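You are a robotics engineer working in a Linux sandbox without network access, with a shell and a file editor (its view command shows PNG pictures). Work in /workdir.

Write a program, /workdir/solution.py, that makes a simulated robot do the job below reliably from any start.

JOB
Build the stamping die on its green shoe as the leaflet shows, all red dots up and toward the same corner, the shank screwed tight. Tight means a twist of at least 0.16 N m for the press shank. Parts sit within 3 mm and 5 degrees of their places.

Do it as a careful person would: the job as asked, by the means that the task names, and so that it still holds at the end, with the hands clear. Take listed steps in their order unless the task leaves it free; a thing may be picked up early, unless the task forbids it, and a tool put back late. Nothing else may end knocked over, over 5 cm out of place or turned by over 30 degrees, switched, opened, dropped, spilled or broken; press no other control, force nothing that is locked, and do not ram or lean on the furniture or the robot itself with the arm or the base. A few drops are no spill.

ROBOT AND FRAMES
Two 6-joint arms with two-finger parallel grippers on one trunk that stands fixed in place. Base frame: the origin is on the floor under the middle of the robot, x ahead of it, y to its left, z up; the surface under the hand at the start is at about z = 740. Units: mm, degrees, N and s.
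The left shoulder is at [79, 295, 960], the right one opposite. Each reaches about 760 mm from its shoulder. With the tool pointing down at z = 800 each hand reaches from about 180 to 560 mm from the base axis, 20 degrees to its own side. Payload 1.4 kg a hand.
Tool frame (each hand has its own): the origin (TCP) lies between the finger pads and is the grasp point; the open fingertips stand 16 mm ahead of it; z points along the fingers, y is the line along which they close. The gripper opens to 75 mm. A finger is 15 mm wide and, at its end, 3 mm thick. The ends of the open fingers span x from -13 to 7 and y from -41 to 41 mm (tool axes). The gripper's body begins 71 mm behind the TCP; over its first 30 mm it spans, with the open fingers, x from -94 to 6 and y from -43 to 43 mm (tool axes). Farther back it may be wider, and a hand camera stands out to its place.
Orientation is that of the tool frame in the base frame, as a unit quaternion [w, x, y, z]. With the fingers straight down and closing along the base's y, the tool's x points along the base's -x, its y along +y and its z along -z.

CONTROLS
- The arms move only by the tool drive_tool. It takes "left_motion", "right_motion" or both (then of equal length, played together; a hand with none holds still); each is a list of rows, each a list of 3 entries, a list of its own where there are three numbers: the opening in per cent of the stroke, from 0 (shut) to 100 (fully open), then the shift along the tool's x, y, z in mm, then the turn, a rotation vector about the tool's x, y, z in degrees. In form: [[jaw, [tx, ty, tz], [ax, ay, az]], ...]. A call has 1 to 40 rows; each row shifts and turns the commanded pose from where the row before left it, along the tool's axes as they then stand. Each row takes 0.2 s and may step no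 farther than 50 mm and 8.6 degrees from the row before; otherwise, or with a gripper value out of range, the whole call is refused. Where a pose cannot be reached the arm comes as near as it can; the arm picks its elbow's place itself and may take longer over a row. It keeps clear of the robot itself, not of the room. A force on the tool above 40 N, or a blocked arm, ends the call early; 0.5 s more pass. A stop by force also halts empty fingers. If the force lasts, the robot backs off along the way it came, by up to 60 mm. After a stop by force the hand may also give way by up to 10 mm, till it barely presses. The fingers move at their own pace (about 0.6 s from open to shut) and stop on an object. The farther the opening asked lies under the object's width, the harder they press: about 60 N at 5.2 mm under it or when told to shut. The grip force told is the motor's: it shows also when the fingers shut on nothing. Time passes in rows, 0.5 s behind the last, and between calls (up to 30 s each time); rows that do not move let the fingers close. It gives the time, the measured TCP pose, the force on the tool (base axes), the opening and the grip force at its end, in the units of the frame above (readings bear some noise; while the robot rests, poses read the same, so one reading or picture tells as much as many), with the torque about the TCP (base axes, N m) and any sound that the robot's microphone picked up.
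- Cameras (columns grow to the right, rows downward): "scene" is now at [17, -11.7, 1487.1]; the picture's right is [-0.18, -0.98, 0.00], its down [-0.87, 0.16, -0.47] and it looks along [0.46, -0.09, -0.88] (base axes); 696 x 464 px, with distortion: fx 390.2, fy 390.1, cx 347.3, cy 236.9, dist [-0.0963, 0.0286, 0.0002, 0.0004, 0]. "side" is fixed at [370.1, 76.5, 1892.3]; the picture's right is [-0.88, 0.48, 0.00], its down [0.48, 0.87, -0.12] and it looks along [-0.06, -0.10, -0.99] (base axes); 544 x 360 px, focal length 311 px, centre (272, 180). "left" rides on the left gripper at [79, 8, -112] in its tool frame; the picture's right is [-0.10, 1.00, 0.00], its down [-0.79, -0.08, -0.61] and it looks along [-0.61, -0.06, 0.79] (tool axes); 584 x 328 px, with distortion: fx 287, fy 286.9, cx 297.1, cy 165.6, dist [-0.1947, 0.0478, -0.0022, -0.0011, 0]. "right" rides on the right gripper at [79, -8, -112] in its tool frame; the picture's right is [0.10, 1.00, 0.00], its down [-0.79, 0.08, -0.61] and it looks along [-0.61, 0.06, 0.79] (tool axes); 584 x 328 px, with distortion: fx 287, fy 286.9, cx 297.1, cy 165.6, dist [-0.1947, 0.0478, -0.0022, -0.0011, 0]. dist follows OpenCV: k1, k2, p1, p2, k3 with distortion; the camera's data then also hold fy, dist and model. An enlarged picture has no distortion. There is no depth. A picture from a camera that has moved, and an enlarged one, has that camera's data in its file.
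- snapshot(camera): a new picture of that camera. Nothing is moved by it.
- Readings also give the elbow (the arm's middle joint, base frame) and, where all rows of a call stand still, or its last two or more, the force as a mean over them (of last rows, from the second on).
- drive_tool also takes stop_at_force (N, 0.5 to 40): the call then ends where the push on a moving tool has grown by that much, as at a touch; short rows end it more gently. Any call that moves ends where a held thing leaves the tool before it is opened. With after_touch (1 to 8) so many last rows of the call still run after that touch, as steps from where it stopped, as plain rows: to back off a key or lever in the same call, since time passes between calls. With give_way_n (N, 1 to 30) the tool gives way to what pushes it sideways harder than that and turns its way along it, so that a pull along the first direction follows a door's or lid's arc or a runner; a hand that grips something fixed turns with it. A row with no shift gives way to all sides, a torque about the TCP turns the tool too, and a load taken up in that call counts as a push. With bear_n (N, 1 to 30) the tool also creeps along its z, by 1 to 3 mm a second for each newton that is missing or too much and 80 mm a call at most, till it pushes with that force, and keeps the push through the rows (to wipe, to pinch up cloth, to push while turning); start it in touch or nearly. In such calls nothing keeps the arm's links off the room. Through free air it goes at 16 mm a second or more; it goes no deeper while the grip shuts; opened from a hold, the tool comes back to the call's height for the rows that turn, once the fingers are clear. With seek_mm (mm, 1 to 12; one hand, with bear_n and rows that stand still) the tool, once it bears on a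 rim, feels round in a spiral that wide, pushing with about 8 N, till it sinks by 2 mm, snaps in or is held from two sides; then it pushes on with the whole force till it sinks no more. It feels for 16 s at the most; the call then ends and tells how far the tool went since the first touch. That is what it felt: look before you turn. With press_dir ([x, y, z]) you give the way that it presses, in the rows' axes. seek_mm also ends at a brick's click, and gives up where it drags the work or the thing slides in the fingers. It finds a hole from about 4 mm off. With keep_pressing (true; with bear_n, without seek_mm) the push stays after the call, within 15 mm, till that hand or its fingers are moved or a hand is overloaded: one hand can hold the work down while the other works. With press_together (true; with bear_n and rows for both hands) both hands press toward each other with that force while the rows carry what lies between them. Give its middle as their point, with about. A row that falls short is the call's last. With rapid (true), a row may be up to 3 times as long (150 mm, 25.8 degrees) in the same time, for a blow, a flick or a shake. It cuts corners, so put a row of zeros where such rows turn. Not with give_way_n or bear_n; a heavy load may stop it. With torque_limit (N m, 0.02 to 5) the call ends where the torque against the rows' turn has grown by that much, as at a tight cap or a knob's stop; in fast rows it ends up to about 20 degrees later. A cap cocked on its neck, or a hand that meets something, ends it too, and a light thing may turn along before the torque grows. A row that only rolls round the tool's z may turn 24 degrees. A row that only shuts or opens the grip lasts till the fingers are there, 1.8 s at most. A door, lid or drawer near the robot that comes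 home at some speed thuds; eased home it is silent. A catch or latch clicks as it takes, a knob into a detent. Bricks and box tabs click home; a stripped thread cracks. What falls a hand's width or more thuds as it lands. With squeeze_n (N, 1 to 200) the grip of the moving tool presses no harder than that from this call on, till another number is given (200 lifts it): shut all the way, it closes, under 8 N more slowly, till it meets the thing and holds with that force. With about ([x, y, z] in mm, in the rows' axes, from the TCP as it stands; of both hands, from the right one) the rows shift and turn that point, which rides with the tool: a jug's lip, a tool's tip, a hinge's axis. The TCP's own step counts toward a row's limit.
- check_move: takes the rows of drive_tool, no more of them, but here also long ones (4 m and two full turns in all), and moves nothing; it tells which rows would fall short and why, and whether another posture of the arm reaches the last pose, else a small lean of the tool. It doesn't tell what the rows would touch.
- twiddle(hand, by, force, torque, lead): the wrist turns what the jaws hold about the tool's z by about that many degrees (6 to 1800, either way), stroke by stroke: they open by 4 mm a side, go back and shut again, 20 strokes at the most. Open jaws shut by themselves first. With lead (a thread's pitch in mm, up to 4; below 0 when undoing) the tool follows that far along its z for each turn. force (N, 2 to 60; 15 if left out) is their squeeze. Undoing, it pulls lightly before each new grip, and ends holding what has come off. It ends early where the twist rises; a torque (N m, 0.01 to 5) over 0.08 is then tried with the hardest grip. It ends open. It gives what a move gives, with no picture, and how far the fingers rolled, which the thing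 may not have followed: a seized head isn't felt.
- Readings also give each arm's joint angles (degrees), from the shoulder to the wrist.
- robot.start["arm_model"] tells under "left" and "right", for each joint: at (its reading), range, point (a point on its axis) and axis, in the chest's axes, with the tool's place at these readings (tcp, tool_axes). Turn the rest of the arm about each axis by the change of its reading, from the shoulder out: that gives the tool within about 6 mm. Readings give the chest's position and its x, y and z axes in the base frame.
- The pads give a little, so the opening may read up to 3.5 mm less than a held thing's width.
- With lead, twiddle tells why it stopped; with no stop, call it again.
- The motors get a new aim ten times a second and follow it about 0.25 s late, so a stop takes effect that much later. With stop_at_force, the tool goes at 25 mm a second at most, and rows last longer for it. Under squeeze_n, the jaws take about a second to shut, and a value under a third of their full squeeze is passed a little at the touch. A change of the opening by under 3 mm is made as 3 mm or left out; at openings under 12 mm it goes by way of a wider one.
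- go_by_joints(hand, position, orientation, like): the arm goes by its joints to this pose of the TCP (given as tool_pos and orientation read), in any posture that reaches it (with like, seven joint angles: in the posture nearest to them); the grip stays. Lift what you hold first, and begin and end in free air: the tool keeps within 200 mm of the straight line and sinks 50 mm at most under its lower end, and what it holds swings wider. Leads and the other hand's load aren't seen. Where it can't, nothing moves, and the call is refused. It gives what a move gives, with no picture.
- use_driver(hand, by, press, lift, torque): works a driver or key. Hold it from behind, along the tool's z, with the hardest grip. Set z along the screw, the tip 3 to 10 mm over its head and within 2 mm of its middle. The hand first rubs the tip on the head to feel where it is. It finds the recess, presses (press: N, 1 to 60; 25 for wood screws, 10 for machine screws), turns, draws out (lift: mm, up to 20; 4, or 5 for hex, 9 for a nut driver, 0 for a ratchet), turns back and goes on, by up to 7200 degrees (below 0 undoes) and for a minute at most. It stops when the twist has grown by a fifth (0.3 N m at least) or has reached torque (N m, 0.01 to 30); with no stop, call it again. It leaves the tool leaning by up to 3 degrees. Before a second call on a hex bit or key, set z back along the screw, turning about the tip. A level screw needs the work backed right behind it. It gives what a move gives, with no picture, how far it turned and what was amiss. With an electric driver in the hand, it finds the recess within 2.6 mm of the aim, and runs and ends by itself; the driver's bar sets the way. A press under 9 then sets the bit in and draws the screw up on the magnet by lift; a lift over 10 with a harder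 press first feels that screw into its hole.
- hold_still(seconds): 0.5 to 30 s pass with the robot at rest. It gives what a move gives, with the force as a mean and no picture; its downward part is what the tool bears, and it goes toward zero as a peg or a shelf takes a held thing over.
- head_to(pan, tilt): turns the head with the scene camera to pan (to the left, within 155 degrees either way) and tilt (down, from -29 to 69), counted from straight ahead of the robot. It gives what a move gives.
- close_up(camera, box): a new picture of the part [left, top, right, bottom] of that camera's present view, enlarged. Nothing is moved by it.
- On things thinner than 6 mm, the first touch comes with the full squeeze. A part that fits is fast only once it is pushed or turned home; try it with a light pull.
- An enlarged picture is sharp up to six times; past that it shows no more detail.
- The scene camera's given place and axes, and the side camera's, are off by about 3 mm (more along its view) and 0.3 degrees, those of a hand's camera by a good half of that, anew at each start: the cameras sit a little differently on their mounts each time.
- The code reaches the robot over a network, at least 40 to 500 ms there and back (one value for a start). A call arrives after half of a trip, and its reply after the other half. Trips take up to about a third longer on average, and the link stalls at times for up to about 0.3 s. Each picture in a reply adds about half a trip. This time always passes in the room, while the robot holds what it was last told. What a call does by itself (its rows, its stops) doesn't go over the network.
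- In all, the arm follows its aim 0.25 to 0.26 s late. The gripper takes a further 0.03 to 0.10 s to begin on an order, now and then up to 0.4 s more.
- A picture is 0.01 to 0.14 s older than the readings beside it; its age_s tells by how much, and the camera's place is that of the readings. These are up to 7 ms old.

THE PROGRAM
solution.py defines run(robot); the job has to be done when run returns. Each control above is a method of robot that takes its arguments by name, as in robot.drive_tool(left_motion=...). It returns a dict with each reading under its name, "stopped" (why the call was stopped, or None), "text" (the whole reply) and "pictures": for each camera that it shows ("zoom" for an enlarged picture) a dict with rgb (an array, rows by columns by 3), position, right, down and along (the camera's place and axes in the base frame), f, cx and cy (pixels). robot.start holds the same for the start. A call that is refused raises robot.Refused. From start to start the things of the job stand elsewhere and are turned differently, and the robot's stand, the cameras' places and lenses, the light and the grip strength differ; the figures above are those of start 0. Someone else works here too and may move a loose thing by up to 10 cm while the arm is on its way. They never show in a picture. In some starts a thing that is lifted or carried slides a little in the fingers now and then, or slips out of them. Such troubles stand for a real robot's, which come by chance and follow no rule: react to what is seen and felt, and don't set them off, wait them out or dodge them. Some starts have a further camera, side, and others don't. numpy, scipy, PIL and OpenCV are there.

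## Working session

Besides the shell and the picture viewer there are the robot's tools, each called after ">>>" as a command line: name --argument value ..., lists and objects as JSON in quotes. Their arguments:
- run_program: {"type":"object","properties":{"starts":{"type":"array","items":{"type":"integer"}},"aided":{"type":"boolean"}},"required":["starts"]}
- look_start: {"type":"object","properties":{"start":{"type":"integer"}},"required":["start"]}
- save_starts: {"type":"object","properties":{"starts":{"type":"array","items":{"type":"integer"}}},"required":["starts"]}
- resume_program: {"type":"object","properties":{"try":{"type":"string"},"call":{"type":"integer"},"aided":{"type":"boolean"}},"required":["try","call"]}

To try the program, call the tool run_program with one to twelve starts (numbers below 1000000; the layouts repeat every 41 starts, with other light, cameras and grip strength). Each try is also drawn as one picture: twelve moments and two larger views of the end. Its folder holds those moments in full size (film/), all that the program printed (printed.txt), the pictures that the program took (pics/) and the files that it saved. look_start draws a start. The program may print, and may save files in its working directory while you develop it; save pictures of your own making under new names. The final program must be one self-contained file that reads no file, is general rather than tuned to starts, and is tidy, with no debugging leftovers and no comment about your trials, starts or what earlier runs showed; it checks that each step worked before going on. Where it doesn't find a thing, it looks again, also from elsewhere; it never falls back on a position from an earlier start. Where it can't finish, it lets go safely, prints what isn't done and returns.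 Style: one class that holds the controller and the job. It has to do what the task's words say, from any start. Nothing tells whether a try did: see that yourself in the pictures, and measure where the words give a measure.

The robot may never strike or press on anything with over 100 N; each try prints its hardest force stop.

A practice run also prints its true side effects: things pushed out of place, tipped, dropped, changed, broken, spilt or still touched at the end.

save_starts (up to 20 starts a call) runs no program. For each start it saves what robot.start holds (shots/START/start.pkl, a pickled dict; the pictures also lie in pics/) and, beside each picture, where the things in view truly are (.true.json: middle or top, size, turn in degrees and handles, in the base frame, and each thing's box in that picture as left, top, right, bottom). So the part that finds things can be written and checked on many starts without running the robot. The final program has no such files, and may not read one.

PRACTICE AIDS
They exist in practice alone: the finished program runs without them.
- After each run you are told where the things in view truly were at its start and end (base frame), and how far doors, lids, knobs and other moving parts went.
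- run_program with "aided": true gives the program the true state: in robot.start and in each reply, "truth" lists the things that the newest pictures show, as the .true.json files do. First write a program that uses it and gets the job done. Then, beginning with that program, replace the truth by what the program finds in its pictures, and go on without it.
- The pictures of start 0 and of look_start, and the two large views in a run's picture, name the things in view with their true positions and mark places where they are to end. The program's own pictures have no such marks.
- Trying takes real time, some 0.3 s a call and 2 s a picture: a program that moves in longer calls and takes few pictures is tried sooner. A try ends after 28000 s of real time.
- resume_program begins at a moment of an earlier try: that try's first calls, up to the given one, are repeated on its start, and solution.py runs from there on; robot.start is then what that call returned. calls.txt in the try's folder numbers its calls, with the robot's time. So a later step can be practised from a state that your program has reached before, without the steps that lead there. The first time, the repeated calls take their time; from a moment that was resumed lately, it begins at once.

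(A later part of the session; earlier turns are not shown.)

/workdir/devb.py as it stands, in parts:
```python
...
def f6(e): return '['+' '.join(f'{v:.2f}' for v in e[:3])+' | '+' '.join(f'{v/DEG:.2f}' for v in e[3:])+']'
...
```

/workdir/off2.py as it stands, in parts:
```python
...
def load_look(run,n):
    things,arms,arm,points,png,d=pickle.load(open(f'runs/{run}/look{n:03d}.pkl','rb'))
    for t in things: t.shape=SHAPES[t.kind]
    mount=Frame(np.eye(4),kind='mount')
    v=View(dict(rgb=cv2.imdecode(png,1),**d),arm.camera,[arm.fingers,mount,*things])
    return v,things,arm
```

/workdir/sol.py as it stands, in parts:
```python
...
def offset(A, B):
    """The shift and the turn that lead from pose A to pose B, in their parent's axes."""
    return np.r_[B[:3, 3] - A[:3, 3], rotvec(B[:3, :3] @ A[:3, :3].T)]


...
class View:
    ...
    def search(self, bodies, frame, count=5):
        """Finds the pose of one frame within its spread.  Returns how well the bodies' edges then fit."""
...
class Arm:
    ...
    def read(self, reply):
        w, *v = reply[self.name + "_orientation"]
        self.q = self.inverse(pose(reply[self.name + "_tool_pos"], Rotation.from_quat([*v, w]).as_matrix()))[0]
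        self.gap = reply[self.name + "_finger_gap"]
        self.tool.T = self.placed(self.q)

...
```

```bash
cd /workdir && cat off2.py; cat mont.py; python3 - <<'E'
import cv2,numpy as np
from PIL import Image
a=cv2.imread('runs/045_start69/over287.png'); b=cv2.imread('runs/045_start62/over325.png')
def blue(im):
    f=im.astype(int); m=(f[...,0]>f[...,2]+40)&(f[...,0]>f[...,1]+15)
    n,l,st,c=cv2.connectedComponentsWithStats(cv2.dilate(m.astype(np.uint8),np.ones((7,7))))
    return [(c[i],st[i,4]) for i in range(1,n) if st[i,4]>400]
print(blue(a)); print(blue(b))
E
ls runs/045_start69/look12*.jpg
```

```text
from devb import *
import glob,re
def load_look(run,n):
    things,arms,arm,points,png,d=pickle.load(open(f'runs/{run}/look{n:03d}.pkl','rb'))
    for t in things: t.shape=SHAPES[t.kind]
    mount=Frame(np.eye(4),kind='mount')
    v=View(dict(rgb=cv2.imdecode(png,1),**d),arm.camera,[arm.fingers,mount,*things])
    return v,things,arm
import sys,cv2,numpy as np
# mont.py out cols width files...
out,cols,w=sys.argv[1],int(sys.argv[2]),int(sys.argv[3])
ims=[]
for f in sys.argv[4:]:
    im=cv2.imread(f); im=cv2.resize(im,(w,int(w*im.shape[0]/im.shape[1])),interpolation=cv2.INTER_AREA)
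    cv2.putText(im,f.split('/')[-1][:-4],(4,16),0,0.55,(0,0,255),1,cv2.LINE_AA); ims.append(im)
h=max(i.shape[0] for i in ims); ims=[np.pad(i,((0,h-i.shape[0]),(0,0),(0,0))) for i in ims]
while len(ims)%cols: ims.append(0*ims[0])
cv2.imwrite(out,np.vstack([np.hstack(ims[k:k+cols]) for k in range(0,len(ims),cols)]))
[(array([1240.09960682,  569.98885976]), np.int32(1526)), (array([1336.72027972,  671.1048951 ]), np.int32(1859))]
[(array([1524.12352576,  483.01241465]), np.int32(1611)), (array([1123.37266553,  598.40322581]), np.int32(1178))]
runs/045_start69/look122.jpg
runs/045_start69/look123.jpg
runs/045_start69/look124.jpg
runs/045_start69/look125.jpg
runs/045_start69/look126.jpg
runs/045_start69/look127.jpg
runs/045_start69/look128.jpg
runs/045_start69/look129.jpg
```

```bash
cd /workdir && python3 - <<'E'
import cv2,numpy as np
a=cv2.imread('runs/045_start69/over287.png'); b=cv2.imread('runs/045_start62/over325.png')
cv2.imwrite('/tmp/a69.png',a[570-70:570+70,1240-125:1240+125]); cv2.imwrite('/tmp/a62.png',b[598-70:598+70,1123-125:1123+125])
E
grep -n -E "look.*spring" runs/045_start69/log.txt | tail -8 | cut -c1-150;  python3 mont.py /tmp/m.png 2 700 /tmp/a69.png /tmp/a62.png runs/045_start62/look117.jpg runs/045_start62/look119.jpg
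```

```text
395: 624.5   look 124 spring [0.65 0.65 0.82] f 613 rel [-0.02 -0.44 0.26 | -0.01 0.26 -0.00] 
430: 659.2   look 134 spring [0.66 0.65 0.99] f 510 rel [0.71 -1.32 0.46 | -0.15 -0.04 0.89] 
1092:2723.8   look 355 spring [0.69 0.69 0.73] f 691 rel [1.10 2.02 -0.95 | -0.29 -0.51 0.21] 
1096:2732.7   look 356 spring [0.42 0.42 0.54] f 666 rel [-0.14 -0.36 -0.28 | 0.06 -0.01 -0.03] FAILED
1186:3016.2   look 387 spring [0.71 0.71 0.68] f 688 rel [0.68 1.50 -0.97 | -0.12 -0.61 0.16] 
1190:3027.0   look 388 spring [0.37 0.37 0.39] f 669 rel [-0.14 -0.47 -0.21 | 0.05 0.01 -0.05] FAILED
1310:3402.1   look 429 spring [0.68 0.68 0.65] f 689 rel [-1.64 1.64 1.41 | 0.22 -0.86 -0.14] 
1314:3411.4   look 430 spring [0.33 0.33 0.33] f 658 rel [-0.52 -0.20 0.33 | -0.02 0.06 0.05] FAILED
```

View /tmp/m.png

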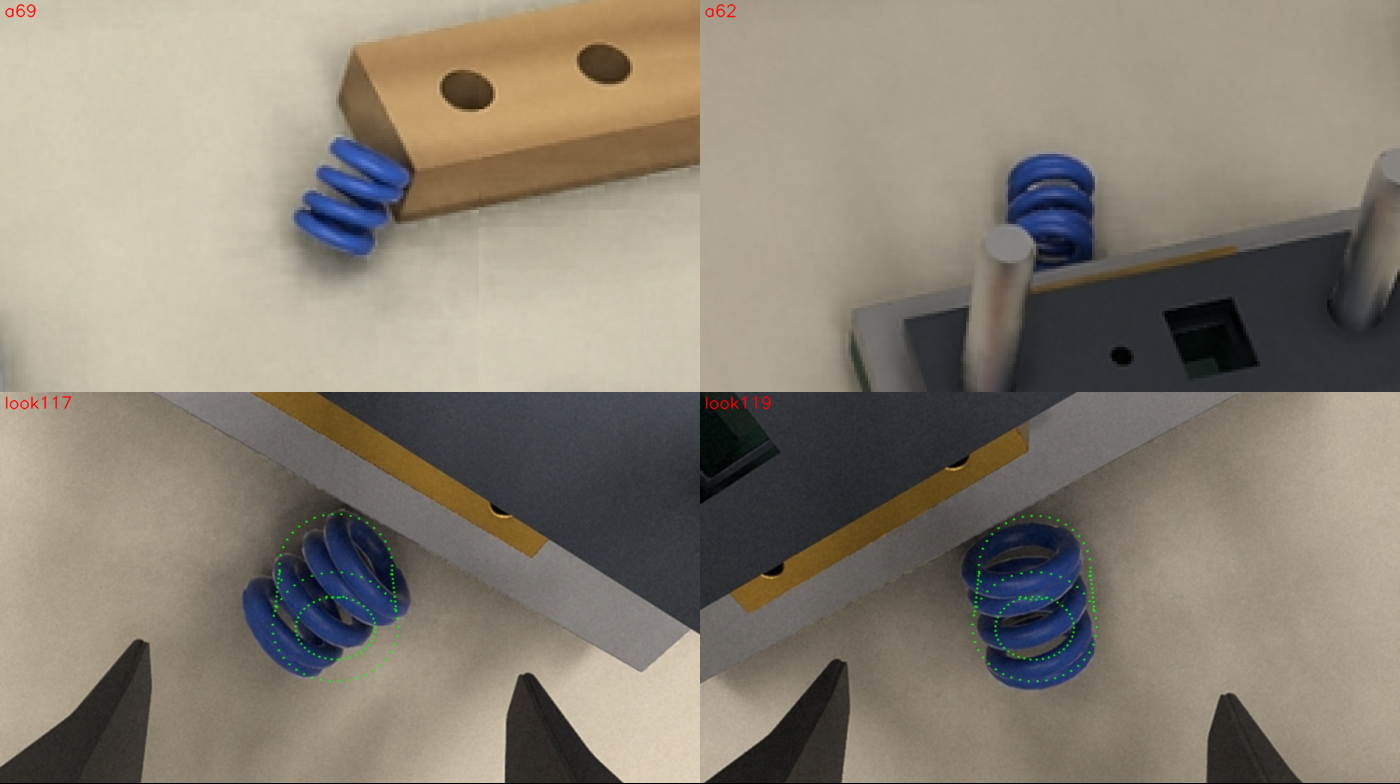

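```bash
cd /workdir && for f in runs/0{26,27,28,29,30,31,32,33,34,35,36,37,39,43,45}_*/log.txt; do [ -f $f ] && python3 - $f <<'E'
import sys,re
L=open(sys.argv[1]).read().split('\n')
for i,l in enumerate(L):
    if 'slipped out' in l:
        j=i-1
        k=max(n for n in range(i) if re.search(r'\. [rl] 1 miss',L[n]) or n==0)
        moves=[x for x in L[k+1:i] if ' . ' in x]
        nxt=[x for x in L[i+1:i+40] if 'seek' in x][:1]
        m=re.search(r'stopped in row (\d+)',L[j])
        print(sys.argv[1][5:-8],l.split('the ')[1].split(' slipped')[0],'move#',len(moves),'row',m and m.group(1),'of',(re.search(r'\. [rl] (\d+)',L[j]) or [0,0])[1],'|',nxt[0][7:60] if nxt else '')
E
done
```

```text
026_start45 stripper move# 2 row 9 of 22 | seek stripper 0.86 [351.99  10.86 744.  ]
026_start52 square punch move# 2 row 10 of 18 | seek square punch 0.66 [ 518.41 -296.04  753.78]
026_start55 insert move# 2 row 14 of 40 | seek insert 0.80 [ 303.3  -244.77  750.  ]
026_start55 stripper move# 2 row 14 of 40 | seek stripper 0.86 [284.45 -83.28 744.  ]
031_start53 punch plate move# 1 row 7 of 7 | seek punch plate 0.81 [402.74  26.97 746.  ]
031_start53 shank move# 2 row 4 of 23 | seek shank 0.62 [ 444.26 -380.65  753.75]
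031_start53 shank move# 2 row 5 of 22 | seek rest 0.91 [ 427.28 -537.99  745.  ]
031_start53 shank move# 2 row 14 of 40 | seek shank 0.75 [ 380.64 -419.11  753.75]
031_start54 punch plate move# 2 row 16 of 31 | seek punch plate 0.89 [329.75 -42.69 746.  ]
031_start54 top plate move# 2 row 7 of 23 | seek top plate 0.92 [353.03  58.19 749.  ]
031_start55 insert move# 2 row 3 of 35 | seek insert 0.84 [ 332.09 -189.9   750.  ]
031_start55 guide move# 2 row 7 of 8 | seek guide 0.67 [256.25  -7.78 747.  ]
031_start55 square punch move# 2 row 4 of 12 | seek square punch 0.55 [ 599.38 -477.12  753.78]
031_start55 shank move# 2 row 18 of 26 | seek shank 0.48 [ 194.02 -502.86  753.75]
031_start55 shank move# 2 row 4 of 35 | seek shank 0.45 [ 242.07 -455.14  753.75]
031_start55 shank move# 1 row 7 of 7 | seek rest 0.47 [ 330.31 -501.58  745.  ]
033_start55 top plate move# 2 row 12 of 15 | seek top plate 0.96 [ 381.48 -212.74  749.  ]
033_start84 guide move# 1 row 7 of 7 | seek guide 0.78 [ 457.37 -171.15  747.  ]
033_start84 spring move# 2 row 9 of 16 | seek spring 0.80 [ 312.82 -463.62  756.  ]
036_start100 punch plate move# 8 row 6 of 6 | 
036_start100 square punch move# 2 row 12 of 16 | seek square punch 0.68 [ 251.23 -299.08  752.28]
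036_start100 square punch move# 3 row 2 of 2 | seek square punch 0.58 [ 306.3  -317.    753.78]
036_start101 guide move# 1 row 7 of 7 | seek guide 0.50 [283.9  136.85 747.  ]
036_start82 square punch move# 2 row 9 of 16 | seek square punch 0.50 [ 299.   -246.43  753.78]
036_start82 shank move# 2 row 6 of 40 | seek rest 0.89 [ 447.63 -452.69  745.  ]
036_start85 guide move# 2 row 5 of 12 | seek guide 0.71 [ 495.32 -291.39  747.  ]
036_start85 square punch move# 5 row 4 of 8 | seek square punch 0.71 [ 350.06 -312.56  753.78]
036_start92 stripper move# 2 row 3 of 17 | seek stripper 0.92 [292.56 172.94 744.  ]
036_start92 punch plate move# 2 row 5 of 30 | seek punch plate 0.82 [407.86 121.99 746.  ]
036_start92 shank move# 2 row 7 of 36 | 
036_start97 top plate move# 2 row 11 of 18 | seek top plate 0.94 [ 447.56 -101.52  749.  ]
039_start22 insert move# 1 row 7 of 7 | seek insert 0.79 [220.83 -75.51 750.  ]
039_start22 stripper move# 2 row 8 of 30 | seek stripper 0.86 [288.88  14.16 744.  ]
039_start24 shank move# 2 row 5 of 19 | seek shank 0.41 [845.1  -41.98 753.75]
039_start25 stripper move# 2 row 17 of 20 | seek stripper 0.86 [292.48 -89.48 744.  ]
039_start25 punch plate move# 1 row 7 of 7 | seek punch plate 0.76 [369.13 277.27 746.  ]
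039_start26 punch plate move# 2 row 5 of 33 | seek punch plate 0.77 [314.12 120.71 746.  ]
039_start85 stripper move# 1 row 7 of 7 | seek stripper 0.86 [267.46 -50.55 744.  ]
039_start85 stripper move# 1 row 7 of 7 | seek stripper 0.87 [267.63 -49.15 744.  ]
039_start85 spring move# 2 row 6 of 21 | seek spring 0.60 [ 356.05 -267.12  754.2 ]
039_start85 spring move# 2 row 9 of 33 | seek spring 0.62 [ 449.36 -405.42  754.2 ]
039_start85 top plate move# 1 row 7 of 7 | seek top plate 0.88 [412.71  48.09 749.  ]
043_start130 guide move# 1 row 7 of 7 | seek guide 0.65 [223.99 -75.39 747.  ]
043_start27 stripper move# 2 row 5 of 7 | seek stripper 0.81 [479.46  56.82 744.  ]
043_start29 punch plate move# 2 row 13 of 31 | seek punch plate 0.85 [386.46 -14.11 746.  ]
045_start61 top plate move# 1 row 7 of 7 | seek top plate 0.82 [414.37 -44.81 749.  ]
045_start62 guide move# 2 row 6 of 20 | seek guide 0.67 [344.56  78.05 747.  ]
045_start62 spring move# 2 row 5 of 13 | seek spring 0.58 [ 537.2 -194.7  756. ]
045_start64 punch plate move# 1 row 1 of 7 | seek punch plate 0.89 [338.86  74.02 746.  ]
045_start64 punch plate move# 2 row 11 of 24 | seek punch plate 0.90 [378.12  -1.33 746.  ]
045_start64 top plate move# 1 row 7 of 7 | seek top plate 0.89 [533.73 129.75 749.  ]
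045_start64 top plate move# 1 row 7 of 7 | seek top plate 0.93 [439.53  94.59 749.  ]
045_start64 shank move# 2 row 9 of 25 | seek shank 0.71 [ 458.82 -391.76  753.75]
045_start69 stripper move# 2 row 4 of 18 | seek stripper 0.90 [360.13 145.34 744.  ]
045_start69 spring move# 2 row 9 of 12 | seek spring 0.39 [ 565.61 -315.36  756.  ]
```

```bash
cd /workdir && grep -n -E "SETBACK|plan |seek" runs/045_start106/log.txt | sed -n 20,100p | cut -c1-170; grep -n -E "SETBACK|plan " runs/045_start70/log.txt | tail -22 | cut -c1-170
```

```text
196: 188.8 plan pillar 0.27 None None
228: 227.6 plan stripper inf (np.float64(2.250600420708695), 'left', array([261.79, 133.53, 740.  ])) None
252: 267.1 plan stripper 1.30 None None
288: 317.0 plan spring 0.32 None None
332: 356.9 plan spring 0.32 None None
370: 402.6 plan punch plate inf None (np.float64(inf), 'right', array([40.,  0.,  0.]))
371: 402.6 SETBACK the punch plate can't be reached
375: 420.7 plan punch plate inf None (np.float64(inf), 'right', array([40.,  0.,  0.]))
376: 420.7 SETBACK the punch plate can't be reached
379: 420.7 plan punch plate inf None (np.float64(inf), 'right', array([40.,  0.,  0.]))
380: 420.7 SETBACK the punch plate can't be reached
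383: 420.7 plan punch plate inf None (np.float64(inf), 'right', array([40.,  0.,  0.]))
384: 420.7 SETBACK the punch plate can't be reached
387: 420.7 plan punch plate inf None (np.float64(inf), 'right', array([40.,  0.,  0.]))
388: 420.7 SETBACK the punch plate can't be reached
391: 420.7 plan punch plate inf None (np.float64(inf), 'right', array([40.,  0.,  0.]))
392: 420.7 SETBACK the punch plate can't be reached
395: 420.7 plan punch plate inf None (np.float64(inf), 'right', array([40.,  0.,  0.]))
396: 420.7 SETBACK the punch plate can't be reached
399: 420.7 plan punch plate inf None (np.float64(inf), 'right', array([40.,  0.,  0.]))
400: 420.7 SETBACK the punch plate can't be reached
403: 420.7 plan punch plate inf None (np.float64(inf), 'right', array([40.,  0.,  0.]))
404: 420.7 SETBACK the punch plate can't be reached
407: 420.7 plan punch plate inf None (np.float64(inf), 'right', array([40.,  0.,  0.]))
408: 420.7 SETBACK the punch plate can't be reached
411: 420.7 plan punch plate inf None (np.float64(inf), 'right', array([40.,  0.,  0.]))
412: 420.7 SETBACK the punch plate can't be reached
415: 420.7 plan punch plate inf None (np.float64(inf), 'right', array([40.,  0.,  0.]))
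416: 420.7 SETBACK the punch plate can't be reached
419: 420.7 plan punch plate inf None (np.float64(inf), 'right', array([40.,  0.,  0.]))
420: 420.7 SETBACK the punch plate can't be reached
423: 420.7 plan punch plate inf None (np.float64(inf), 'right', array([40.,  0.,  0.]))
424: 420.7 SETBACK the punch plate can't be reached
427: 420.7 plan punch plate inf None (np.float64(inf), 'right', array([40.,  0.,  0.]))
428: 420.7 SETBACK the punch plate can't be reached
431: 420.7 plan punch plate inf None (np.float64(inf), 'right', array([40.,  0.,  0.]))
432: 420.7 SETBACK the punch plate can't be reached
435: 420.7 plan punch plate inf None (np.float64(inf), 'right', array([40.,  0.,  0.]))
436: 420.7 SETBACK the punch plate can't be reached
439: 420.7 plan punch plate inf None (np.float64(inf), 'right', array([40.,  0.,  0.]))
440: 420.7 SETBACK the punch plate can't be reached
443: 420.7 plan punch plate inf (np.float64(inf), 'right', array([230.93,   3.18, 752.  ])) (np.float64(3.4384158553223934), 'right', array([ 0., 40.,  0.]))
455: 671.1 seek punch plate 0.75 [248.94  22.78 746.  ]
457: 671.1 plan punch plate 0.59 None None
491: 715.7 plan round punch 1.27 None None
523: 752.7 plan square punch 0.71 None None
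564: 794.4 plan top plate inf (np.float64(0.5842009392502732), 'left', array([422.36,  23.22, 740.  ])) None
586: 824.3 plan top plate 0.30 None None
623: 864.9 plan shank inf (np.float64(4.962832890565354), 'right', array([ 248.19, -274.44,  754.9 ])) None
628: 876.2 SETBACK the shank isn't where it was
631: 882.2 seek shank 0.65 [ 225.78 -244.42  753.75]
633: 882.2 plan shank inf (np.float64(6.875617554393807), 'right', array([ 240.05, -249.88,  754.9 ])) (np.float64(2.7797147881662276), 'right', array([ -0., -75.,   0.])
645: 916.7 seek shank 0.62 [ 227.77 -319.35  753.75]
647: 916.7 plan shank inf (np.float64(4.603102850333345), 'right', array([ 285.35, -312.94,  754.9 ])) None
653: 934.7 SETBACK the hand met something at the shank
657: 951.1 plan shank inf (np.float64(5.9907114661652905), 'right', array([ 224.77, -312.91,  754.9 ])) (np.float64(1.9298905237030053), 'right', array([ 64.95, -37.5 ,  
669: 985.8 seek shank 0.62 [ 296.09 -356.52  753.75]
671: 985.8 plan shank inf (np.float64(3.8134997474044074), 'right', array([ 336.87, -370.14,  754.9 ])) None
693:1017.2 plan shank 3.37 (np.float64(3.817992775152771), 'right', array([ 319.94, -362.47,  754.9 ])) None
739:1060.7 plan stroke 1.37 180.00 0.15
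223: 241.5 plan stripper inf None (np.float64(2.541398720797652), 'left', array([40.,  0.,  0.]))
245: 307.4 plan stripper inf (np.float64(2.2776601627106445), 'left', array([248.94, 154.38, 740.  ])) None
264: 349.0 plan stripper 1.42 None None
300: 404.0 plan spring 0.32 None None
342: 446.3 plan spring 0.35 None None
380: 493.6 plan punch plate inf (np.float64(1.582105427949275), 'right', array([386.03,  56.31, 740.  ])) None
399: 523.8 plan punch plate 0.57 None None
437: 569.0 plan round punch 1.27 None None
492: 642.0 SETBACK the round punch doesn't go down
496: 645.7 SETBACK the arm can't get there
500: 650.2 plan round punch 1.27 None None
534: 700.9 plan square punch 0.88 None None
566: 738.5 plan top plate inf None (np.float64(1.8494992139754773), 'left', array([-40.,   0.,   0.]))
581: 772.0 plan top plate inf (np.float64(1.1178486974677786), 'left', array([445.92,  45.59, 740.  ])) None
600: 807.6 plan top plate 0.71 None None
712: 967.3 SETBACK the top plate doesn't go in
721: 984.6 plan top plate 2.37 None None
842:1149.4 SETBACK the top plate doesn't go in
853:1170.5 plan top plate 3.26 (np.float64(1.656748790546298), 'right', array([435.84,  21.91, 740.  ])) None
876:1207.5 plan top plate 1.05 None None
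913:1251.0 plan shank 5.44 (np.float64(3.97799403556837), 'right', array([ 550.83, -346.8 ,  754.9 ])) None
949:1290.5 plan stroke 1.55 180.00 0.26
```

```bash
cd /workdir && grep -n -E "error|gauge|MARK" runs/045_start70/log.txt | tail -22 | cut -c1-150; ls runs/045_start70 | grep -v -E "look|state|over"; for s in 104 106 107 71 68 61 64; do echo $s; grep -E -A1 "gauge [0-9]" runs/045_start$s/log.txt | grep error; done
```

```text
1092:1532.4 gauge fit 0.81
1093:1532.4 gauge 314 None
1094:1532.4 error [1.37 1.12 -0.06 | 0.55 -0.54 -1.46]
1104:1546.8 error [1.31 1.44 0.08 | -0.12 -0.10 -0.66]
1107:1548.7 error [1.30 1.21 0.03 | -0.13 -0.03 -0.37]
1110:1550.5 error [0.80 0.97 -0.14 | 0.29 -0.01 -0.22]
1115:1555.2 error [0.45 0.67 0.21 | -0.03 -0.05 -0.57]
1116:1555.2 MARK straighten 867
1119:1559.7 error [0.57 0.90 0.33 | 0.08 -0.20 -0.37]
1121:1564.7 gauge fit 0.81
1122:1564.7 gauge 323 None
1123:1564.7 error [1.28 1.40 0.11 | 0.49 -0.51 -0.42]
1135:1581.3 error [1.34 0.53 0.14 | 0.14 0.21 -0.37]
1138:1582.8 error [1.07 0.69 0.06 | 0.29 -0.11 -0.20]
1141:1584.4 error [0.58 0.64 0.22 | 0.27 -0.25 -0.23]
1146:1589.1 error [0.68 0.72 -0.18 | 0.23 -0.12 -0.15]
1147:1589.1 MARK straighten 890
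1150:1593.5 error [0.40 0.82 0.14 | -0.01 -0.20 -0.27]
1152:1598.5 gauge fit 0.81
1153:1598.5 gauge 333 None
1154:1598.5 error [1.18 1.21 -0.06 | 0.44 -0.59 -0.19]
1155:1598.5 MARK recover 894
calls.txt
film
film.png
gauge314.pkl
gauge323.pkl
gauge333.pkl
log.txt
pics
printed.txt
solution.py
104
 875.9 error [-0.34 0.82 -0.07 | 0.37 -0.07 -2.29]
 906.5 error [0.20 0.52 0.06 | 0.25 -0.04 -0.46]
106
1262.8 error [0.04 0.75 0.46 | 0.11 -0.19 -2.23]
1288.5 error [-0.10 0.62 0.14 | -0.07 -0.10 -0.40]
107
 832.6 error [-0.62 1.03 0.03 | -0.06 0.42 -3.35]
 862.0 error [-0.56 0.88 -0.12 | -0.11 -0.25 -0.35]
71
 862.8 error [-0.51 0.93 -0.40 | -0.05 -0.15 -1.49]
 889.4 error [-0.79 0.32 0.15 | 0.05 -0.13 -0.05]
68
 815.5 error [0.27 1.14 -0.06 | 0.00 -0.54 -1.65]
 848.1 error [0.01 1.09 0.13 | 0.02 -0.55 -0.36]
61
1273.6 error [0.02 0.05 -0.00 | -0.04 -0.28 -2.76]
1307.0 error [-0.15 0.00 0.13 | 0.05 -0.25 -0.96]
64
1086.2 error [0.46 1.17 -0.01 | 0.16 -0.04 -3.11]
1118.6 error [0.63 1.05 -0.17 | 0.03 -0.18 -0.28]
```

```bash
cd /workdir && sed -n 600,712p runs/045_start70/log.txt | cut -c1-165 | grep -v hold | head -70
```

```text
 807.6 plan top plate 0.71 None None
 815.1    . l 30 miss [-0.48 -2.08 0.44 | -0.22 -0.18 0.12] F [0.9, 1.5, 0.2] Tz 0.01 gap 62.90 0.10 
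 821.4    . r 27 miss [-2.17 1.69 0.14 | 0.06 0.17 0.06] F [0.2, 1.0, 0.3] Tz -0.02 gap 74.50 0.30 
 821.4   look 170 top plate [0.9  0.9  0.98] f 389 rel [-0.55 -1.09 -0.22 | -0.08 0.21 0.34] 
 823.5    . r 4 miss [-0.06 -0.04 0.18 | -0.12 -0.28 -0.02] F [-0.9, -0.2, 0.5] Tz -0.02 gap 67.60 0.10 
 823.5   look 171 top plate [0.9  0.9  0.97] f 366 rel [-0.04 0.34 0.05 | 0.06 0.06 -0.02] 
 825.9    . r 5 miss [0.46 -1.29 0.35 | -0.13 -0.09 -0.15] F [0.7, 0.3, -0.2] Tz -0.01 gap 67.60 0.10 
 825.9   look 172 top plate [0.9  0.9  0.88] f 320 rel [0.05 0.73 0.08 | 0.02 0.01 0.01] 
 828.1    . r 1 miss [0.96 -0.99 0.23 | -0.06 0.05 -0.13] F [-2.9, -1.5, 0.6] Tz 0.02 gap 56.00 58.40 
 830.3    . r 7 miss [-1.58 -2.28 -5.14 | -0.43 0.60 -0.03] F [-1.1, 0.7, -3.6] Tz 0.00 gap 56.00 58.70 
 833.7    . r 10 miss [-0.71 -0.31 -1.58 | 0.48 0.23 0.37] F [2.0, 0.6, -3.3] Tz 0.00 gap 56.00 58.00 
 835.2    . r 1 miss [0.82 0.19 2.01 | -0.03 -0.13 -0.08] F [0.2, 0.4, -4.4] Tz 0.03 gap 56.00 58.20 
 835.2   look 175 shoe [0.83 0.83 0.  ] f 333 rel [-0.49 -0.62 -1.49 | -0.03 -0.08 -0.14] 
 837.3    . r 2 miss [-0.51 0.13 0.01 | -0.21 -0.02 0.02] F [-0.4, -0.9, -3.0] Tz 0.00 gap 56.00 57.80 
 839.0    . r 4 miss [-0.05 0.30 -0.91 | -0.18 0.13 -0.32] F [0.7, 0.4, -3.4] Tz -0.02 gap 56.00 57.70 
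 839.0   look 176 shoe [0.84 0.84 0.  ] f 340 rel [-0.74 2.11 0.85 | 0.16 -0.17 0.23] 
 842.0    . r 7 miss [0.68 -0.37 -0.79 | -0.09 0.11 -0.10] F [1.2, 0.3, -2.9] Tz 0.00 gap 56.00 57.50 
 843.2    . r 2 miss [-0.63 -0.30 0.33 | 0.21 -0.13 0.17] F [1.3, 0.4, -2.4] Tz 0.02 gap 56.00 57.60 
 843.2 error [-0.65 -0.27 31.34 | 0.25 -0.10 0.17]
 845.8    . r 6 miss [1.50 1.16 3.78 | 0.22 -0.56 0.27] F [-1.9, -0.4, 5.6] Tz -0.01 gap 56.00 57.80 
 845.8 error [1.70 1.24 26.86 | 0.27 -0.56 0.26]
 853.5    . r 32 miss [2.29 0.15 3.41 | 0.02 -0.67 0.01] F [-1.1, -0.2, 6.1] Tz -0.03 gap 56.00 57.50 
 854.5    . r 1 miss [2.29 0.13 3.46 | 0.07 -0.68 -0.01] F [-1.5, -0.5, 5.1] Tz -0.02 gap 56.00 58.00 
 854.5 error [2.58 0.12 26.49 | 0.01 -0.78 -0.01]
 857.0    . r 6 miss [0.93 0.55 -1.26 | 0.15 -0.09 0.01] F [-0.6, 0.2, -3.8] Tz 0.01 gap 56.00 58.30 
 859.4    . r 8 miss [0.36 0.44 1.71 | 0.24 -0.05 0.38] F [-1.3, -1.0, -2.9] Tz 0.00 gap 56.00 58.00 
 861.0    . r 4 miss [-0.50 0.59 -0.73 | -0.23 0.34 -0.49] F [1.8, -0.5, -2.6] Tz -0.01 gap 56.00 57.90 
 861.0   look 180 shoe [0.86 0.86 0.  ] f 340 rel [-0.47 -0.64 -0.12 | -0.10 0.00 0.09] 
 864.0    . r 7 miss [-0.16 -0.48 -0.74 | -0.23 -0.12 0.30] F [-0.3, 0.8, -4.1] Tz -0.03 gap 56.00 58.40 
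 865.1    . r 2 miss [0.42 -0.49 1.66 | 0.02 -0.24 0.10] F [0.9, 0.3, -2.7] Tz -0.03 gap 56.00 57.70 
 865.1 error [0.45 -0.52 32.70 | 0.04 -0.19 0.11]
 867.6    . r 6 miss [0.45 0.04 2.90 | 0.21 -0.45 -0.33] F [-2.6, -0.9, 5.0] Tz 0.00 gap 56.00 58.20 
 867.6 error [0.73 0.08 25.95 | 0.17 -0.89 -0.37]
 875.4    . r 32 miss [1.16 0.46 2.33 | -0.05 -0.55 -0.14] F [-2.4, -0.2, 5.3] Tz 0.03 gap 56.00 58.30 
 876.4    . r 1 miss [1.31 -0.05 2.27 | 0.03 -0.64 -0.15] F [-3.8, -0.9, 4.6] Tz 0.01 gap 56.00 58.50 
 876.4 error [1.70 -0.04 25.32 | -0.17 -1.74 -0.22]
 878.9    . r 6 miss [0.51 0.55 -1.90 | 0.14 -0.14 -0.28] F [0.0, -0.4, -3.7] Tz 0.01 gap 56.00 58.20 
 881.3    . r 8 miss [0.02 0.42 1.34 | 0.35 0.01 0.10] F [-0.6, -0.2, -3.1] Tz -0.01 gap 56.00 58.10 
 883.0    . r 4 miss [-0.83 0.39 -0.47 | -0.45 0.30 -0.11] F [2.0, 1.0, -3.4] Tz -0.02 gap 56.00 58.10 
 883.0   look 184 shoe [0.85 0.85 0.  ] f 336 rel [-0.69 0.49 -0.12 | -0.02 0.04 0.20] 
 886.0    . r 7 miss [0.37 -0.92 -0.24 | -0.07 -0.02 -0.12] F [0.1, 0.5, -3.1] Tz -0.02 gap 56.00 57.80 
 887.2    . r 2 miss [0.56 -0.23 1.47 | 0.03 -0.14 0.00] F [0.4, -0.9, -3.4] Tz 0.01 gap 56.00 57.50 
 887.2 error [0.56 -0.29 32.50 | 0.02 -0.09 0.01]
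 889.7    . r 6 miss [0.51 0.29 2.42 | 0.11 -0.32 0.13] F [-1.5, -0.2, 4.7] Tz -0.03 gap 56.00 57.90 
 889.7 error [0.89 0.35 25.45 | -0.06 -1.23 0.08]
 897.4    . r 32 miss [0.31 0.99 1.25 | 0.08 -0.55 0.25] F [-0.8, 1.2, 6.2] Tz 0.01 gap 56.00 58.00 
 898.6    . r 2 miss [1.15 0.26 2.01 | -0.15 -0.53 0.08] F [-2.9, 0.1, 2.0] Tz 0.03 gap 56.00 58.00 
 898.6 error [1.53 0.15 24.98 | -0.18 -2.15 -0.02]
 901.3    . r 6 miss [0.87 0.54 -1.58 | 0.23 -0.32 0.04] F [-0.9, 0.0, -3.3] Tz 0.05 gap 56.00 58.30 
 903.7    . r 8 miss [0.40 -0.43 0.60 | 0.22 0.18 0.40] F [-1.9, -1.0, -3.5] Tz -0.01 gap 56.00 58.00 
 905.3    . r 4 miss [-1.51 1.86 -0.41 | -0.07 0.22 -0.32] F [1.8, 0.1, -1.9] Tz -0.01 gap 56.00 57.90 
 905.3   look 188 shoe [0.79 0.79 0.  ] f 329 rel [0.28 -0.19 -0.12 | -0.16 -0.06 -0.03] 
 908.3    . r 7 miss [-0.03 -0.53 0.06 | -0.27 0.07 -0.00] F [0.8, 0.8, -2.9] Tz -0.05 gap 56.00 58.50 
 909.4    . r 2 miss [0.66 -0.35 0.48 | -0.04 -0.29 -0.11] F [0.2, -1.0, -3.0] Tz 0.00 gap 56.00 58.00 
 909.4 error [0.73 -0.40 31.51 | -0.09 -0.26 -0.10]
 912.0    . r 6 miss [0.92 -0.28 3.02 | -0.02 -0.49 0.25] F [0.0, -0.1, 5.7] Tz -0.06 gap 56.00 58.00 
 912.0 error [1.25 -0.28 26.07 | -0.04 -1.11 0.24]
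 919.7    . r 32 miss [1.22 0.73 2.51 | 0.23 -0.62 0.05] F [-2.6, 0.2, 3.9] Tz 0.02 gap 56.00 57.50 
 920.7    . r 1 miss [1.44 0.32 2.87 | 0.11 -0.89 0.02] F [-2.0, -0.3, 2.0] Tz 0.01 gap 56.00 58.30 
 920.7 error [1.90 0.33 25.81 | 0.18 -1.24 -0.00]
 923.2    . r 6 miss [-0.43 -0.12 -0.98 | 0.33 -0.20 0.03] F [-1.3, -0.4, -2.7] Tz -0.02 gap 56.00 57.60 
 925.6    . r 8 miss [0.58 0.77 1.11 | 0.22 -0.08 0.25] F [-1.3, -0.6, -3.2] Tz 0.04 gap 56.00 57.60 
 927.2    . r 4 miss [-1.15 0.11 -1.30 | -0.34 0.33 -0.03] F [1.5, 0.6, -4.0] Tz -0.03 gap 56.00 57.70 
 927.2   look 192 shoe [0.8 0.8 0. ] f 327 rel [-0.35 0.01 0.37 | -0.05 -0.03 0.01] 
 930.2    . r 7 miss [1.15 0.04 0.29 | -0.18 0.00 -0.31] F [1.0, 0.8, -4.1] Tz -0.04 gap 56.00 57.90 
 931.4    . r 2 miss [-0.56 -0.09 0.21 | 0.00 -0.23 0.05] F [0.4, 0.3, -4.0] Tz 0.00 gap 56.00 57.60 
 931.4 error [-0.55 -0.13 31.28 | 0.09 -0.20 0.04]
 933.9    . r 6 miss [0.47 -0.38 3.72 | 0.06 -0.54 0.15] F [0.0, -0.1, 3.6] Tz 0.03 gap 56.00 58.20 
 933.9 error [0.68 -0.40 26.76 | 0.05 -0.55 0.13]
 941.6    . r 32 miss [1.07 0.43 3.00 | 0.19 -0.55 0.05] F [-2.9, -0.1, 3.6] Tz -0.01 gap 56.00 57.90 
```

```bash
cd /workdir && export OMP_NUM_THREADS=1 && cat > t_70.py <<'E'
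from off2 import *
for n in [160,165,169,176,177,181,185,189,193,205,215,230,240,250,255]:
    try: v,things,arm=load_look('045_start70',n)
    except Exception as e: print(n,e); continue
    out=[]
    for t in things:
        if t.kind in('punch plate','stripper') and t.built_in: out.append(t.kind+f6(offset(t.seat,t.T))+' seat '+f6(offset(np.eye(4),t.seat)))
    print(n,*out[-1:])
E
python3 t_70.py; sed -n 437,500p runs/045_start70/log.txt | cut -c1-170 | grep -v hold | tail -45
```

```text
160 stripper[0.04 0.70 0.00 | -0.01 0.00 0.34] seat [0.00 0.00 38.00 | 0.00 -0.00 -0.00]
165 stripper[0.00 0.00 0.00 | -0.00 0.00 -0.00] seat [0.00 0.00 38.00 | 0.00 -0.00 -0.00]
169 stripper[0.00 0.00 0.00 | -0.00 0.00 -0.00] seat [0.00 0.00 38.00 | 0.00 -0.00 -0.00]
176 stripper[0.00 0.00 0.00 | -0.00 0.00 -0.00] seat [0.00 0.00 38.00 | 0.00 -0.00 -0.00]
177 stripper[0.00 0.00 0.00 | -0.00 0.00 -0.00] seat [0.00 0.00 38.00 | 0.00 -0.00 -0.00]
181 stripper[0.00 0.00 0.00 | -0.00 0.00 -0.00] seat [0.00 0.00 38.00 | 0.00 -0.00 -0.00]
185 stripper[0.00 0.00 0.00 | -0.00 0.00 -0.00] seat [0.00 0.00 38.00 | 0.00 -0.00 -0.00]
189 stripper[0.00 0.00 0.00 | -0.00 0.00 -0.00] seat [0.00 0.00 38.00 | 0.00 -0.00 -0.00]
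193 stripper[0.00 0.00 0.00 | -0.00 0.00 -0.00] seat [0.00 0.00 38.00 | 0.00 -0.00 -0.00]
205 stripper[0.00 0.00 0.00 | -0.00 0.00 -0.00] seat [0.00 0.00 38.00 | 0.00 -0.00 -0.00]
215 stripper[0.00 0.20 -0.00 | -0.01 -0.00 -0.13] seat [0.00 0.00 38.00 | 0.00 -0.00 -0.00]
230 stripper[0.00 0.54 -0.00 | -0.01 -0.00 -0.21] seat [0.00 0.00 38.00 | 0.00 -0.00 -0.00]
240 stripper[0.00 0.00 0.00 | 0.00 -0.00 0.00] seat [0.00 0.00 38.00 | 0.00 -0.00 -0.00]
250 stripper[0.00 0.00 0.00 | 0.00 -0.00 0.00] seat [0.00 0.00 38.00 | 0.00 -0.00 -0.00]
255 stripper[-0.39 0.27 0.00 | -0.00 0.00 -0.27] seat [0.00 0.00 38.00 | 0.00 -0.00 -0.00]
 582.7   look 132 round punch [0.81 0.78 0.07] f 456 rel [-0.18 0.25 -0.02 | 0.01 0.03 0.18] 
 584.4    . r 1 miss [-0.92 -0.32 -1.11 | -0.09 0.52 -0.20] F [1.5, 0.0, 0.6] Tz 0.00 gap 11.60 57.90 
 586.6    . r 7 miss [-0.33 0.08 -0.89 | -0.00 -0.00 0.00] F [-0.3, 0.0, -0.8] Tz -0.02 gap 11.30 57.30 
 593.0    . r 24 miss [1.20 -0.05 1.79 | -0.12 -0.50 0.23] F [0.4, -0.8, 0.7] Tz 0.00 gap 11.30 57.20 
 594.7    . r 2 miss [-0.02 -0.39 0.33 | 0.15 0.30 -0.24] F [-2.7, 0.3, 0.3] Tz 0.03 gap 11.30 58.30 
 594.7   look 135 shoe [0.77 0.77 0.7 ] f 406 rel [2.12 1.04 0.60 | 0.45 -0.21 -0.03] 
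 597.2    . r 4 miss [-0.28 0.86 0.39 | 0.39 -0.15 -0.24] F [-0.8, 0.3, 0.3] Tz -0.01 gap 11.30 58.20 
 597.2   look 136 punch plate [0.81 0.82 0.93] f 630 rel [-0.59 0.20 0.34 | -0.07 0.03 -0.07] 
 597.2 error [0.07 1.14 52.35 | 0.69 -0.20 -0.24]
 599.1    . r 1 miss [-0.14 -0.06 -0.43 | 0.14 -0.11 0.04] F [-0.9, -0.5, 0.2] Tz -0.04 gap 11.30 58.00 
 599.1   look 137 punch plate [0.83 0.78 0.93] f 624 rel [0.14 -0.80 -0.11 | -0.06 -0.10 -0.16] 
 599.1 error [0.23 -0.83 51.46 | 0.07 0.17 -0.17]
 601.8    . r 5 miss [-0.04 0.20 0.48 | -0.39 0.13 -0.04] F [-0.5, -0.4, -0.4] Tz 0.02 gap 11.30 57.60 
 601.8   look 138 punch plate [0.82 0.8  0.94] f 596 rel [0.01 -0.37 -0.03 | 0.20 0.11 -0.03] 
 601.8 error [0.27 -0.05 44.58 | -0.06 -0.21 -0.01]
 606.1    . r 9 miss [-0.18 -0.46 2.85 | -0.24 0.06 0.01] F [2.4, -0.1, 6.6] Tz 0.03 gap 11.30 58.00 
 606.1   look 139 punch plate [0.76 0.72 0.9 ] f 450 rel [0.18 0.62 0.34 | -0.03 -0.23 0.10] 
 606.1 error [16.97 -6.24 4.07 | -6.79 -20.78 -0.01]
 609.5    . r 8 miss [-2.57 0.68 10.19 | -0.57 -4.08 0.35] F [2.9, -0.3, 3.7] Tz 0.04 gap 11.30 57.90 stopped in row 8 (right hand): the force on the tool changed by as m
 609.5   look 140 punch plate [0.76 0.82 0.75] f 536 rel [0.97 -0.54 -0.53 | 0.16 -0.19 0.21] 
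 609.5 error [2.60 -0.25 6.40 | -0.38 -2.13 0.40]
 611.8    . r 3 miss [0.99 -0.02 2.89 | -0.31 -0.42 -0.14] F [4.5, -0.7, 9.9] Tz 0.04 gap 11.30 58.20 
 619.0    . r 32 miss [0.86 0.18 2.96 | -0.16 -0.22 -0.15] F [-1.7, -1.1, 8.6] Tz -0.09 gap 11.30 58.10 
 620.4    . r 3 miss [0.87 0.38 10.86 | 0.09 -0.37 0.01] F [-2.7, -0.5, 0.7] Tz 0.01 gap 11.30 58.10 stopped in row 3 (right hand): the force on the tool changed by as mu
 620.4   look 141 punch plate [0.77 0.83 0.77] f 543 rel [0.13 -0.49 -0.24 | 0.08 -0.02 0.08] 
 620.4 error [0.24 0.71 7.04 | 0.82 1.10 -0.68]
 622.5    . r 2 miss [0.19 -0.16 0.84 | -0.29 -0.19 -0.37] F [4.0, -0.8, 4.0] Tz 0.03 gap 11.30 57.80 
 629.7    . r 32 miss [0.27 -1.17 0.43 | -0.56 -0.00 -0.66] F [0.5, 0.5, 3.5] Tz -0.04 gap 11.30 57.80 
 631.3    . r 4 miss [0.37 -0.77 8.77 | -0.42 -0.02 -0.58] F [-0.2, -0.6, 1.2] Tz -0.01 gap 11.30 57.90 stopped in row 4 (right hand): the force on the tool changed by as
 631.3   look 142 punch plate [0.79 0.82 0.72] f 542 rel [-0.13 0.26 -0.15 | 0.03 0.12 0.03] 
 631.3 error [0.77 -0.85 5.75 | -0.46 -0.15 -0.81]
 633.3    . r 2 miss [0.30 -0.28 1.83 | -0.44 -0.21 -0.08] F [4.9, -1.3, 4.8] Tz 0.00 gap 11.30 58.30 
 640.5    . r 32 miss [0.65 0.42 2.27 | -0.04 0.21 0.31] F [2.3, -0.6, 6.0] Tz -0.04 gap 11.30 58.20 
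 642.0    . r 3 miss [-0.14 0.32 8.93 | 0.25 -0.06 0.23] F [-0.9, 0.5, 1.0] Tz -0.04 gap 11.30 58.00 stopped in row 3 (right hand): the force on the tool changed by as mu
 642.0   look 143 punch plate [0.75 0.81 0.75] f 539 rel [0.41 0.04 0.05 | -0.05 0.09 -0.09] 
 642.0 error [0.73 0.05 5.83 | 0.20 0.02 -0.37]
 642.0 SETBACK the round punch doesn't go down
 642.0 MARK recover 360
 643.9    . r 1 miss [-0.50 -0.61 0.20 | -0.34 0.17 -0.03] F [0.0, -0.8, 2.5] Tz 0.01 gap 20.30 0.10 
 645.7    . r 6 miss [-1.03 0.33 -12.05 | -0.15 -0.34 0.14] F [-0.9, -0.4, -0.6] Tz 0.00 gap 20.30 0.00  right hand out of reach, approached as far as the arm can: row 5 
 645.7 SETBACK the arm can't get there
 645.7 MARK recover 362
 650.2    . r 18 miss [0.11 1.28 0.49 | -0.08 -0.52 -0.11] F [0.3, 0.6, 0.8] Tz 0.01 gap 20.30 0.10 
 650.2 MARK round punch 372
 650.2 plan round punch 1.27 None None
```

```bash
cd /workdir && export OMP_NUM_THREADS=1 && sed -i 's/out\[-1:\]/out[:1]/' t_70.py && python3 t_70.py | cut -c1-70; grep -E "hold 1(3[6-9]|4[0-3]) " runs/045_start70/log.txt; python3 mont.py /tmp/m.png 2 700 runs/045_start70/look13{8,9}.jpg runs/045_start70/look14{0,3}.jpg
```

```text
160 punch plate[0.54 0.86 0.17 | 0.02 -0.05 1.42] seat [0.00 0.00 78.0
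165 punch plate[0.05 0.89 0.20 | 0.02 -0.04 1.62] seat [0.00 0.00 78.0
169 punch plate[0.05 0.89 0.20 | 0.02 -0.04 1.62] seat [0.00 0.00 78.0
176 punch plate[-0.46 0.83 -0.05 | -0.00 0.04 1.55] seat [0.00 0.00 78
177 punch plate[0.41 1.00 -0.01 | -0.01 0.14 1.63] seat [0.00 0.00 78.
181 punch plate[-0.03 0.92 -0.02 | -0.00 0.05 1.78] seat [0.00 0.00 78
185 punch plate[-0.02 0.76 -0.02 | -0.00 0.03 1.38] seat [0.00 0.00 78
189 punch plate[0.28 0.84 -0.02 | -0.00 0.04 1.21] seat [0.00 0.00 78.
193 punch plate[0.35 0.92 -0.01 | -0.00 0.04 1.21] seat [0.00 0.00 78.
205 punch plate[0.01 1.07 -0.02 | -0.00 0.03 1.11] seat [0.00 0.00 78.
215 punch plate[-0.17 1.43 -0.03 | 0.00 0.08 1.25] seat [0.00 0.00 78.
230 punch plate[-0.23 1.18 -0.05 | 0.01 0.07 1.50] seat [0.00 0.00 78.
240 punch plate[0.01 1.24 -0.03 | -0.01 0.02 1.52] seat [0.00 0.00 78.
250 punch plate[0.31 1.88 0.02 | -0.00 -0.09 0.82] seat [0.00 0.00 78.
255 punch plate[-0.50 1.42 0.00 | -0.00 0.03 -1.42] seat [0.00 0.00 78
 597.2   hold 136 round punch 0.69 [-0.09 0.10 0.17 | -0.28 0.13 -0.04]
 599.1   hold 137 round punch 0.80 [0.11 0.02 0.04 | 0.11 0.37 0.01]
 601.8   hold 138 round punch 0.65 [-0.33 0.31 -0.23 | -0.22 -0.41 -0.03]
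 606.1   hold 139 round punch 0.61 [-17.59 0.12 -6.16 | -0.98 -21.76 -0.29]
 609.5   hold 140 round punch 0.87 [0.15 0.41 -0.04 | 0.65 2.20 0.36]
 620.4   hold 141 round punch 0.81 [1.25 0.03 1.32 | -0.08 1.67 -0.05]
 631.3   hold 142 round punch 0.81 [-0.30 0.02 -0.18 | 0.02 -0.30 0.01]
 642.0   hold 143 round punch 0.81 [-0.02 -0.02 0.02 | -0.02 0.04 -0.01]
```

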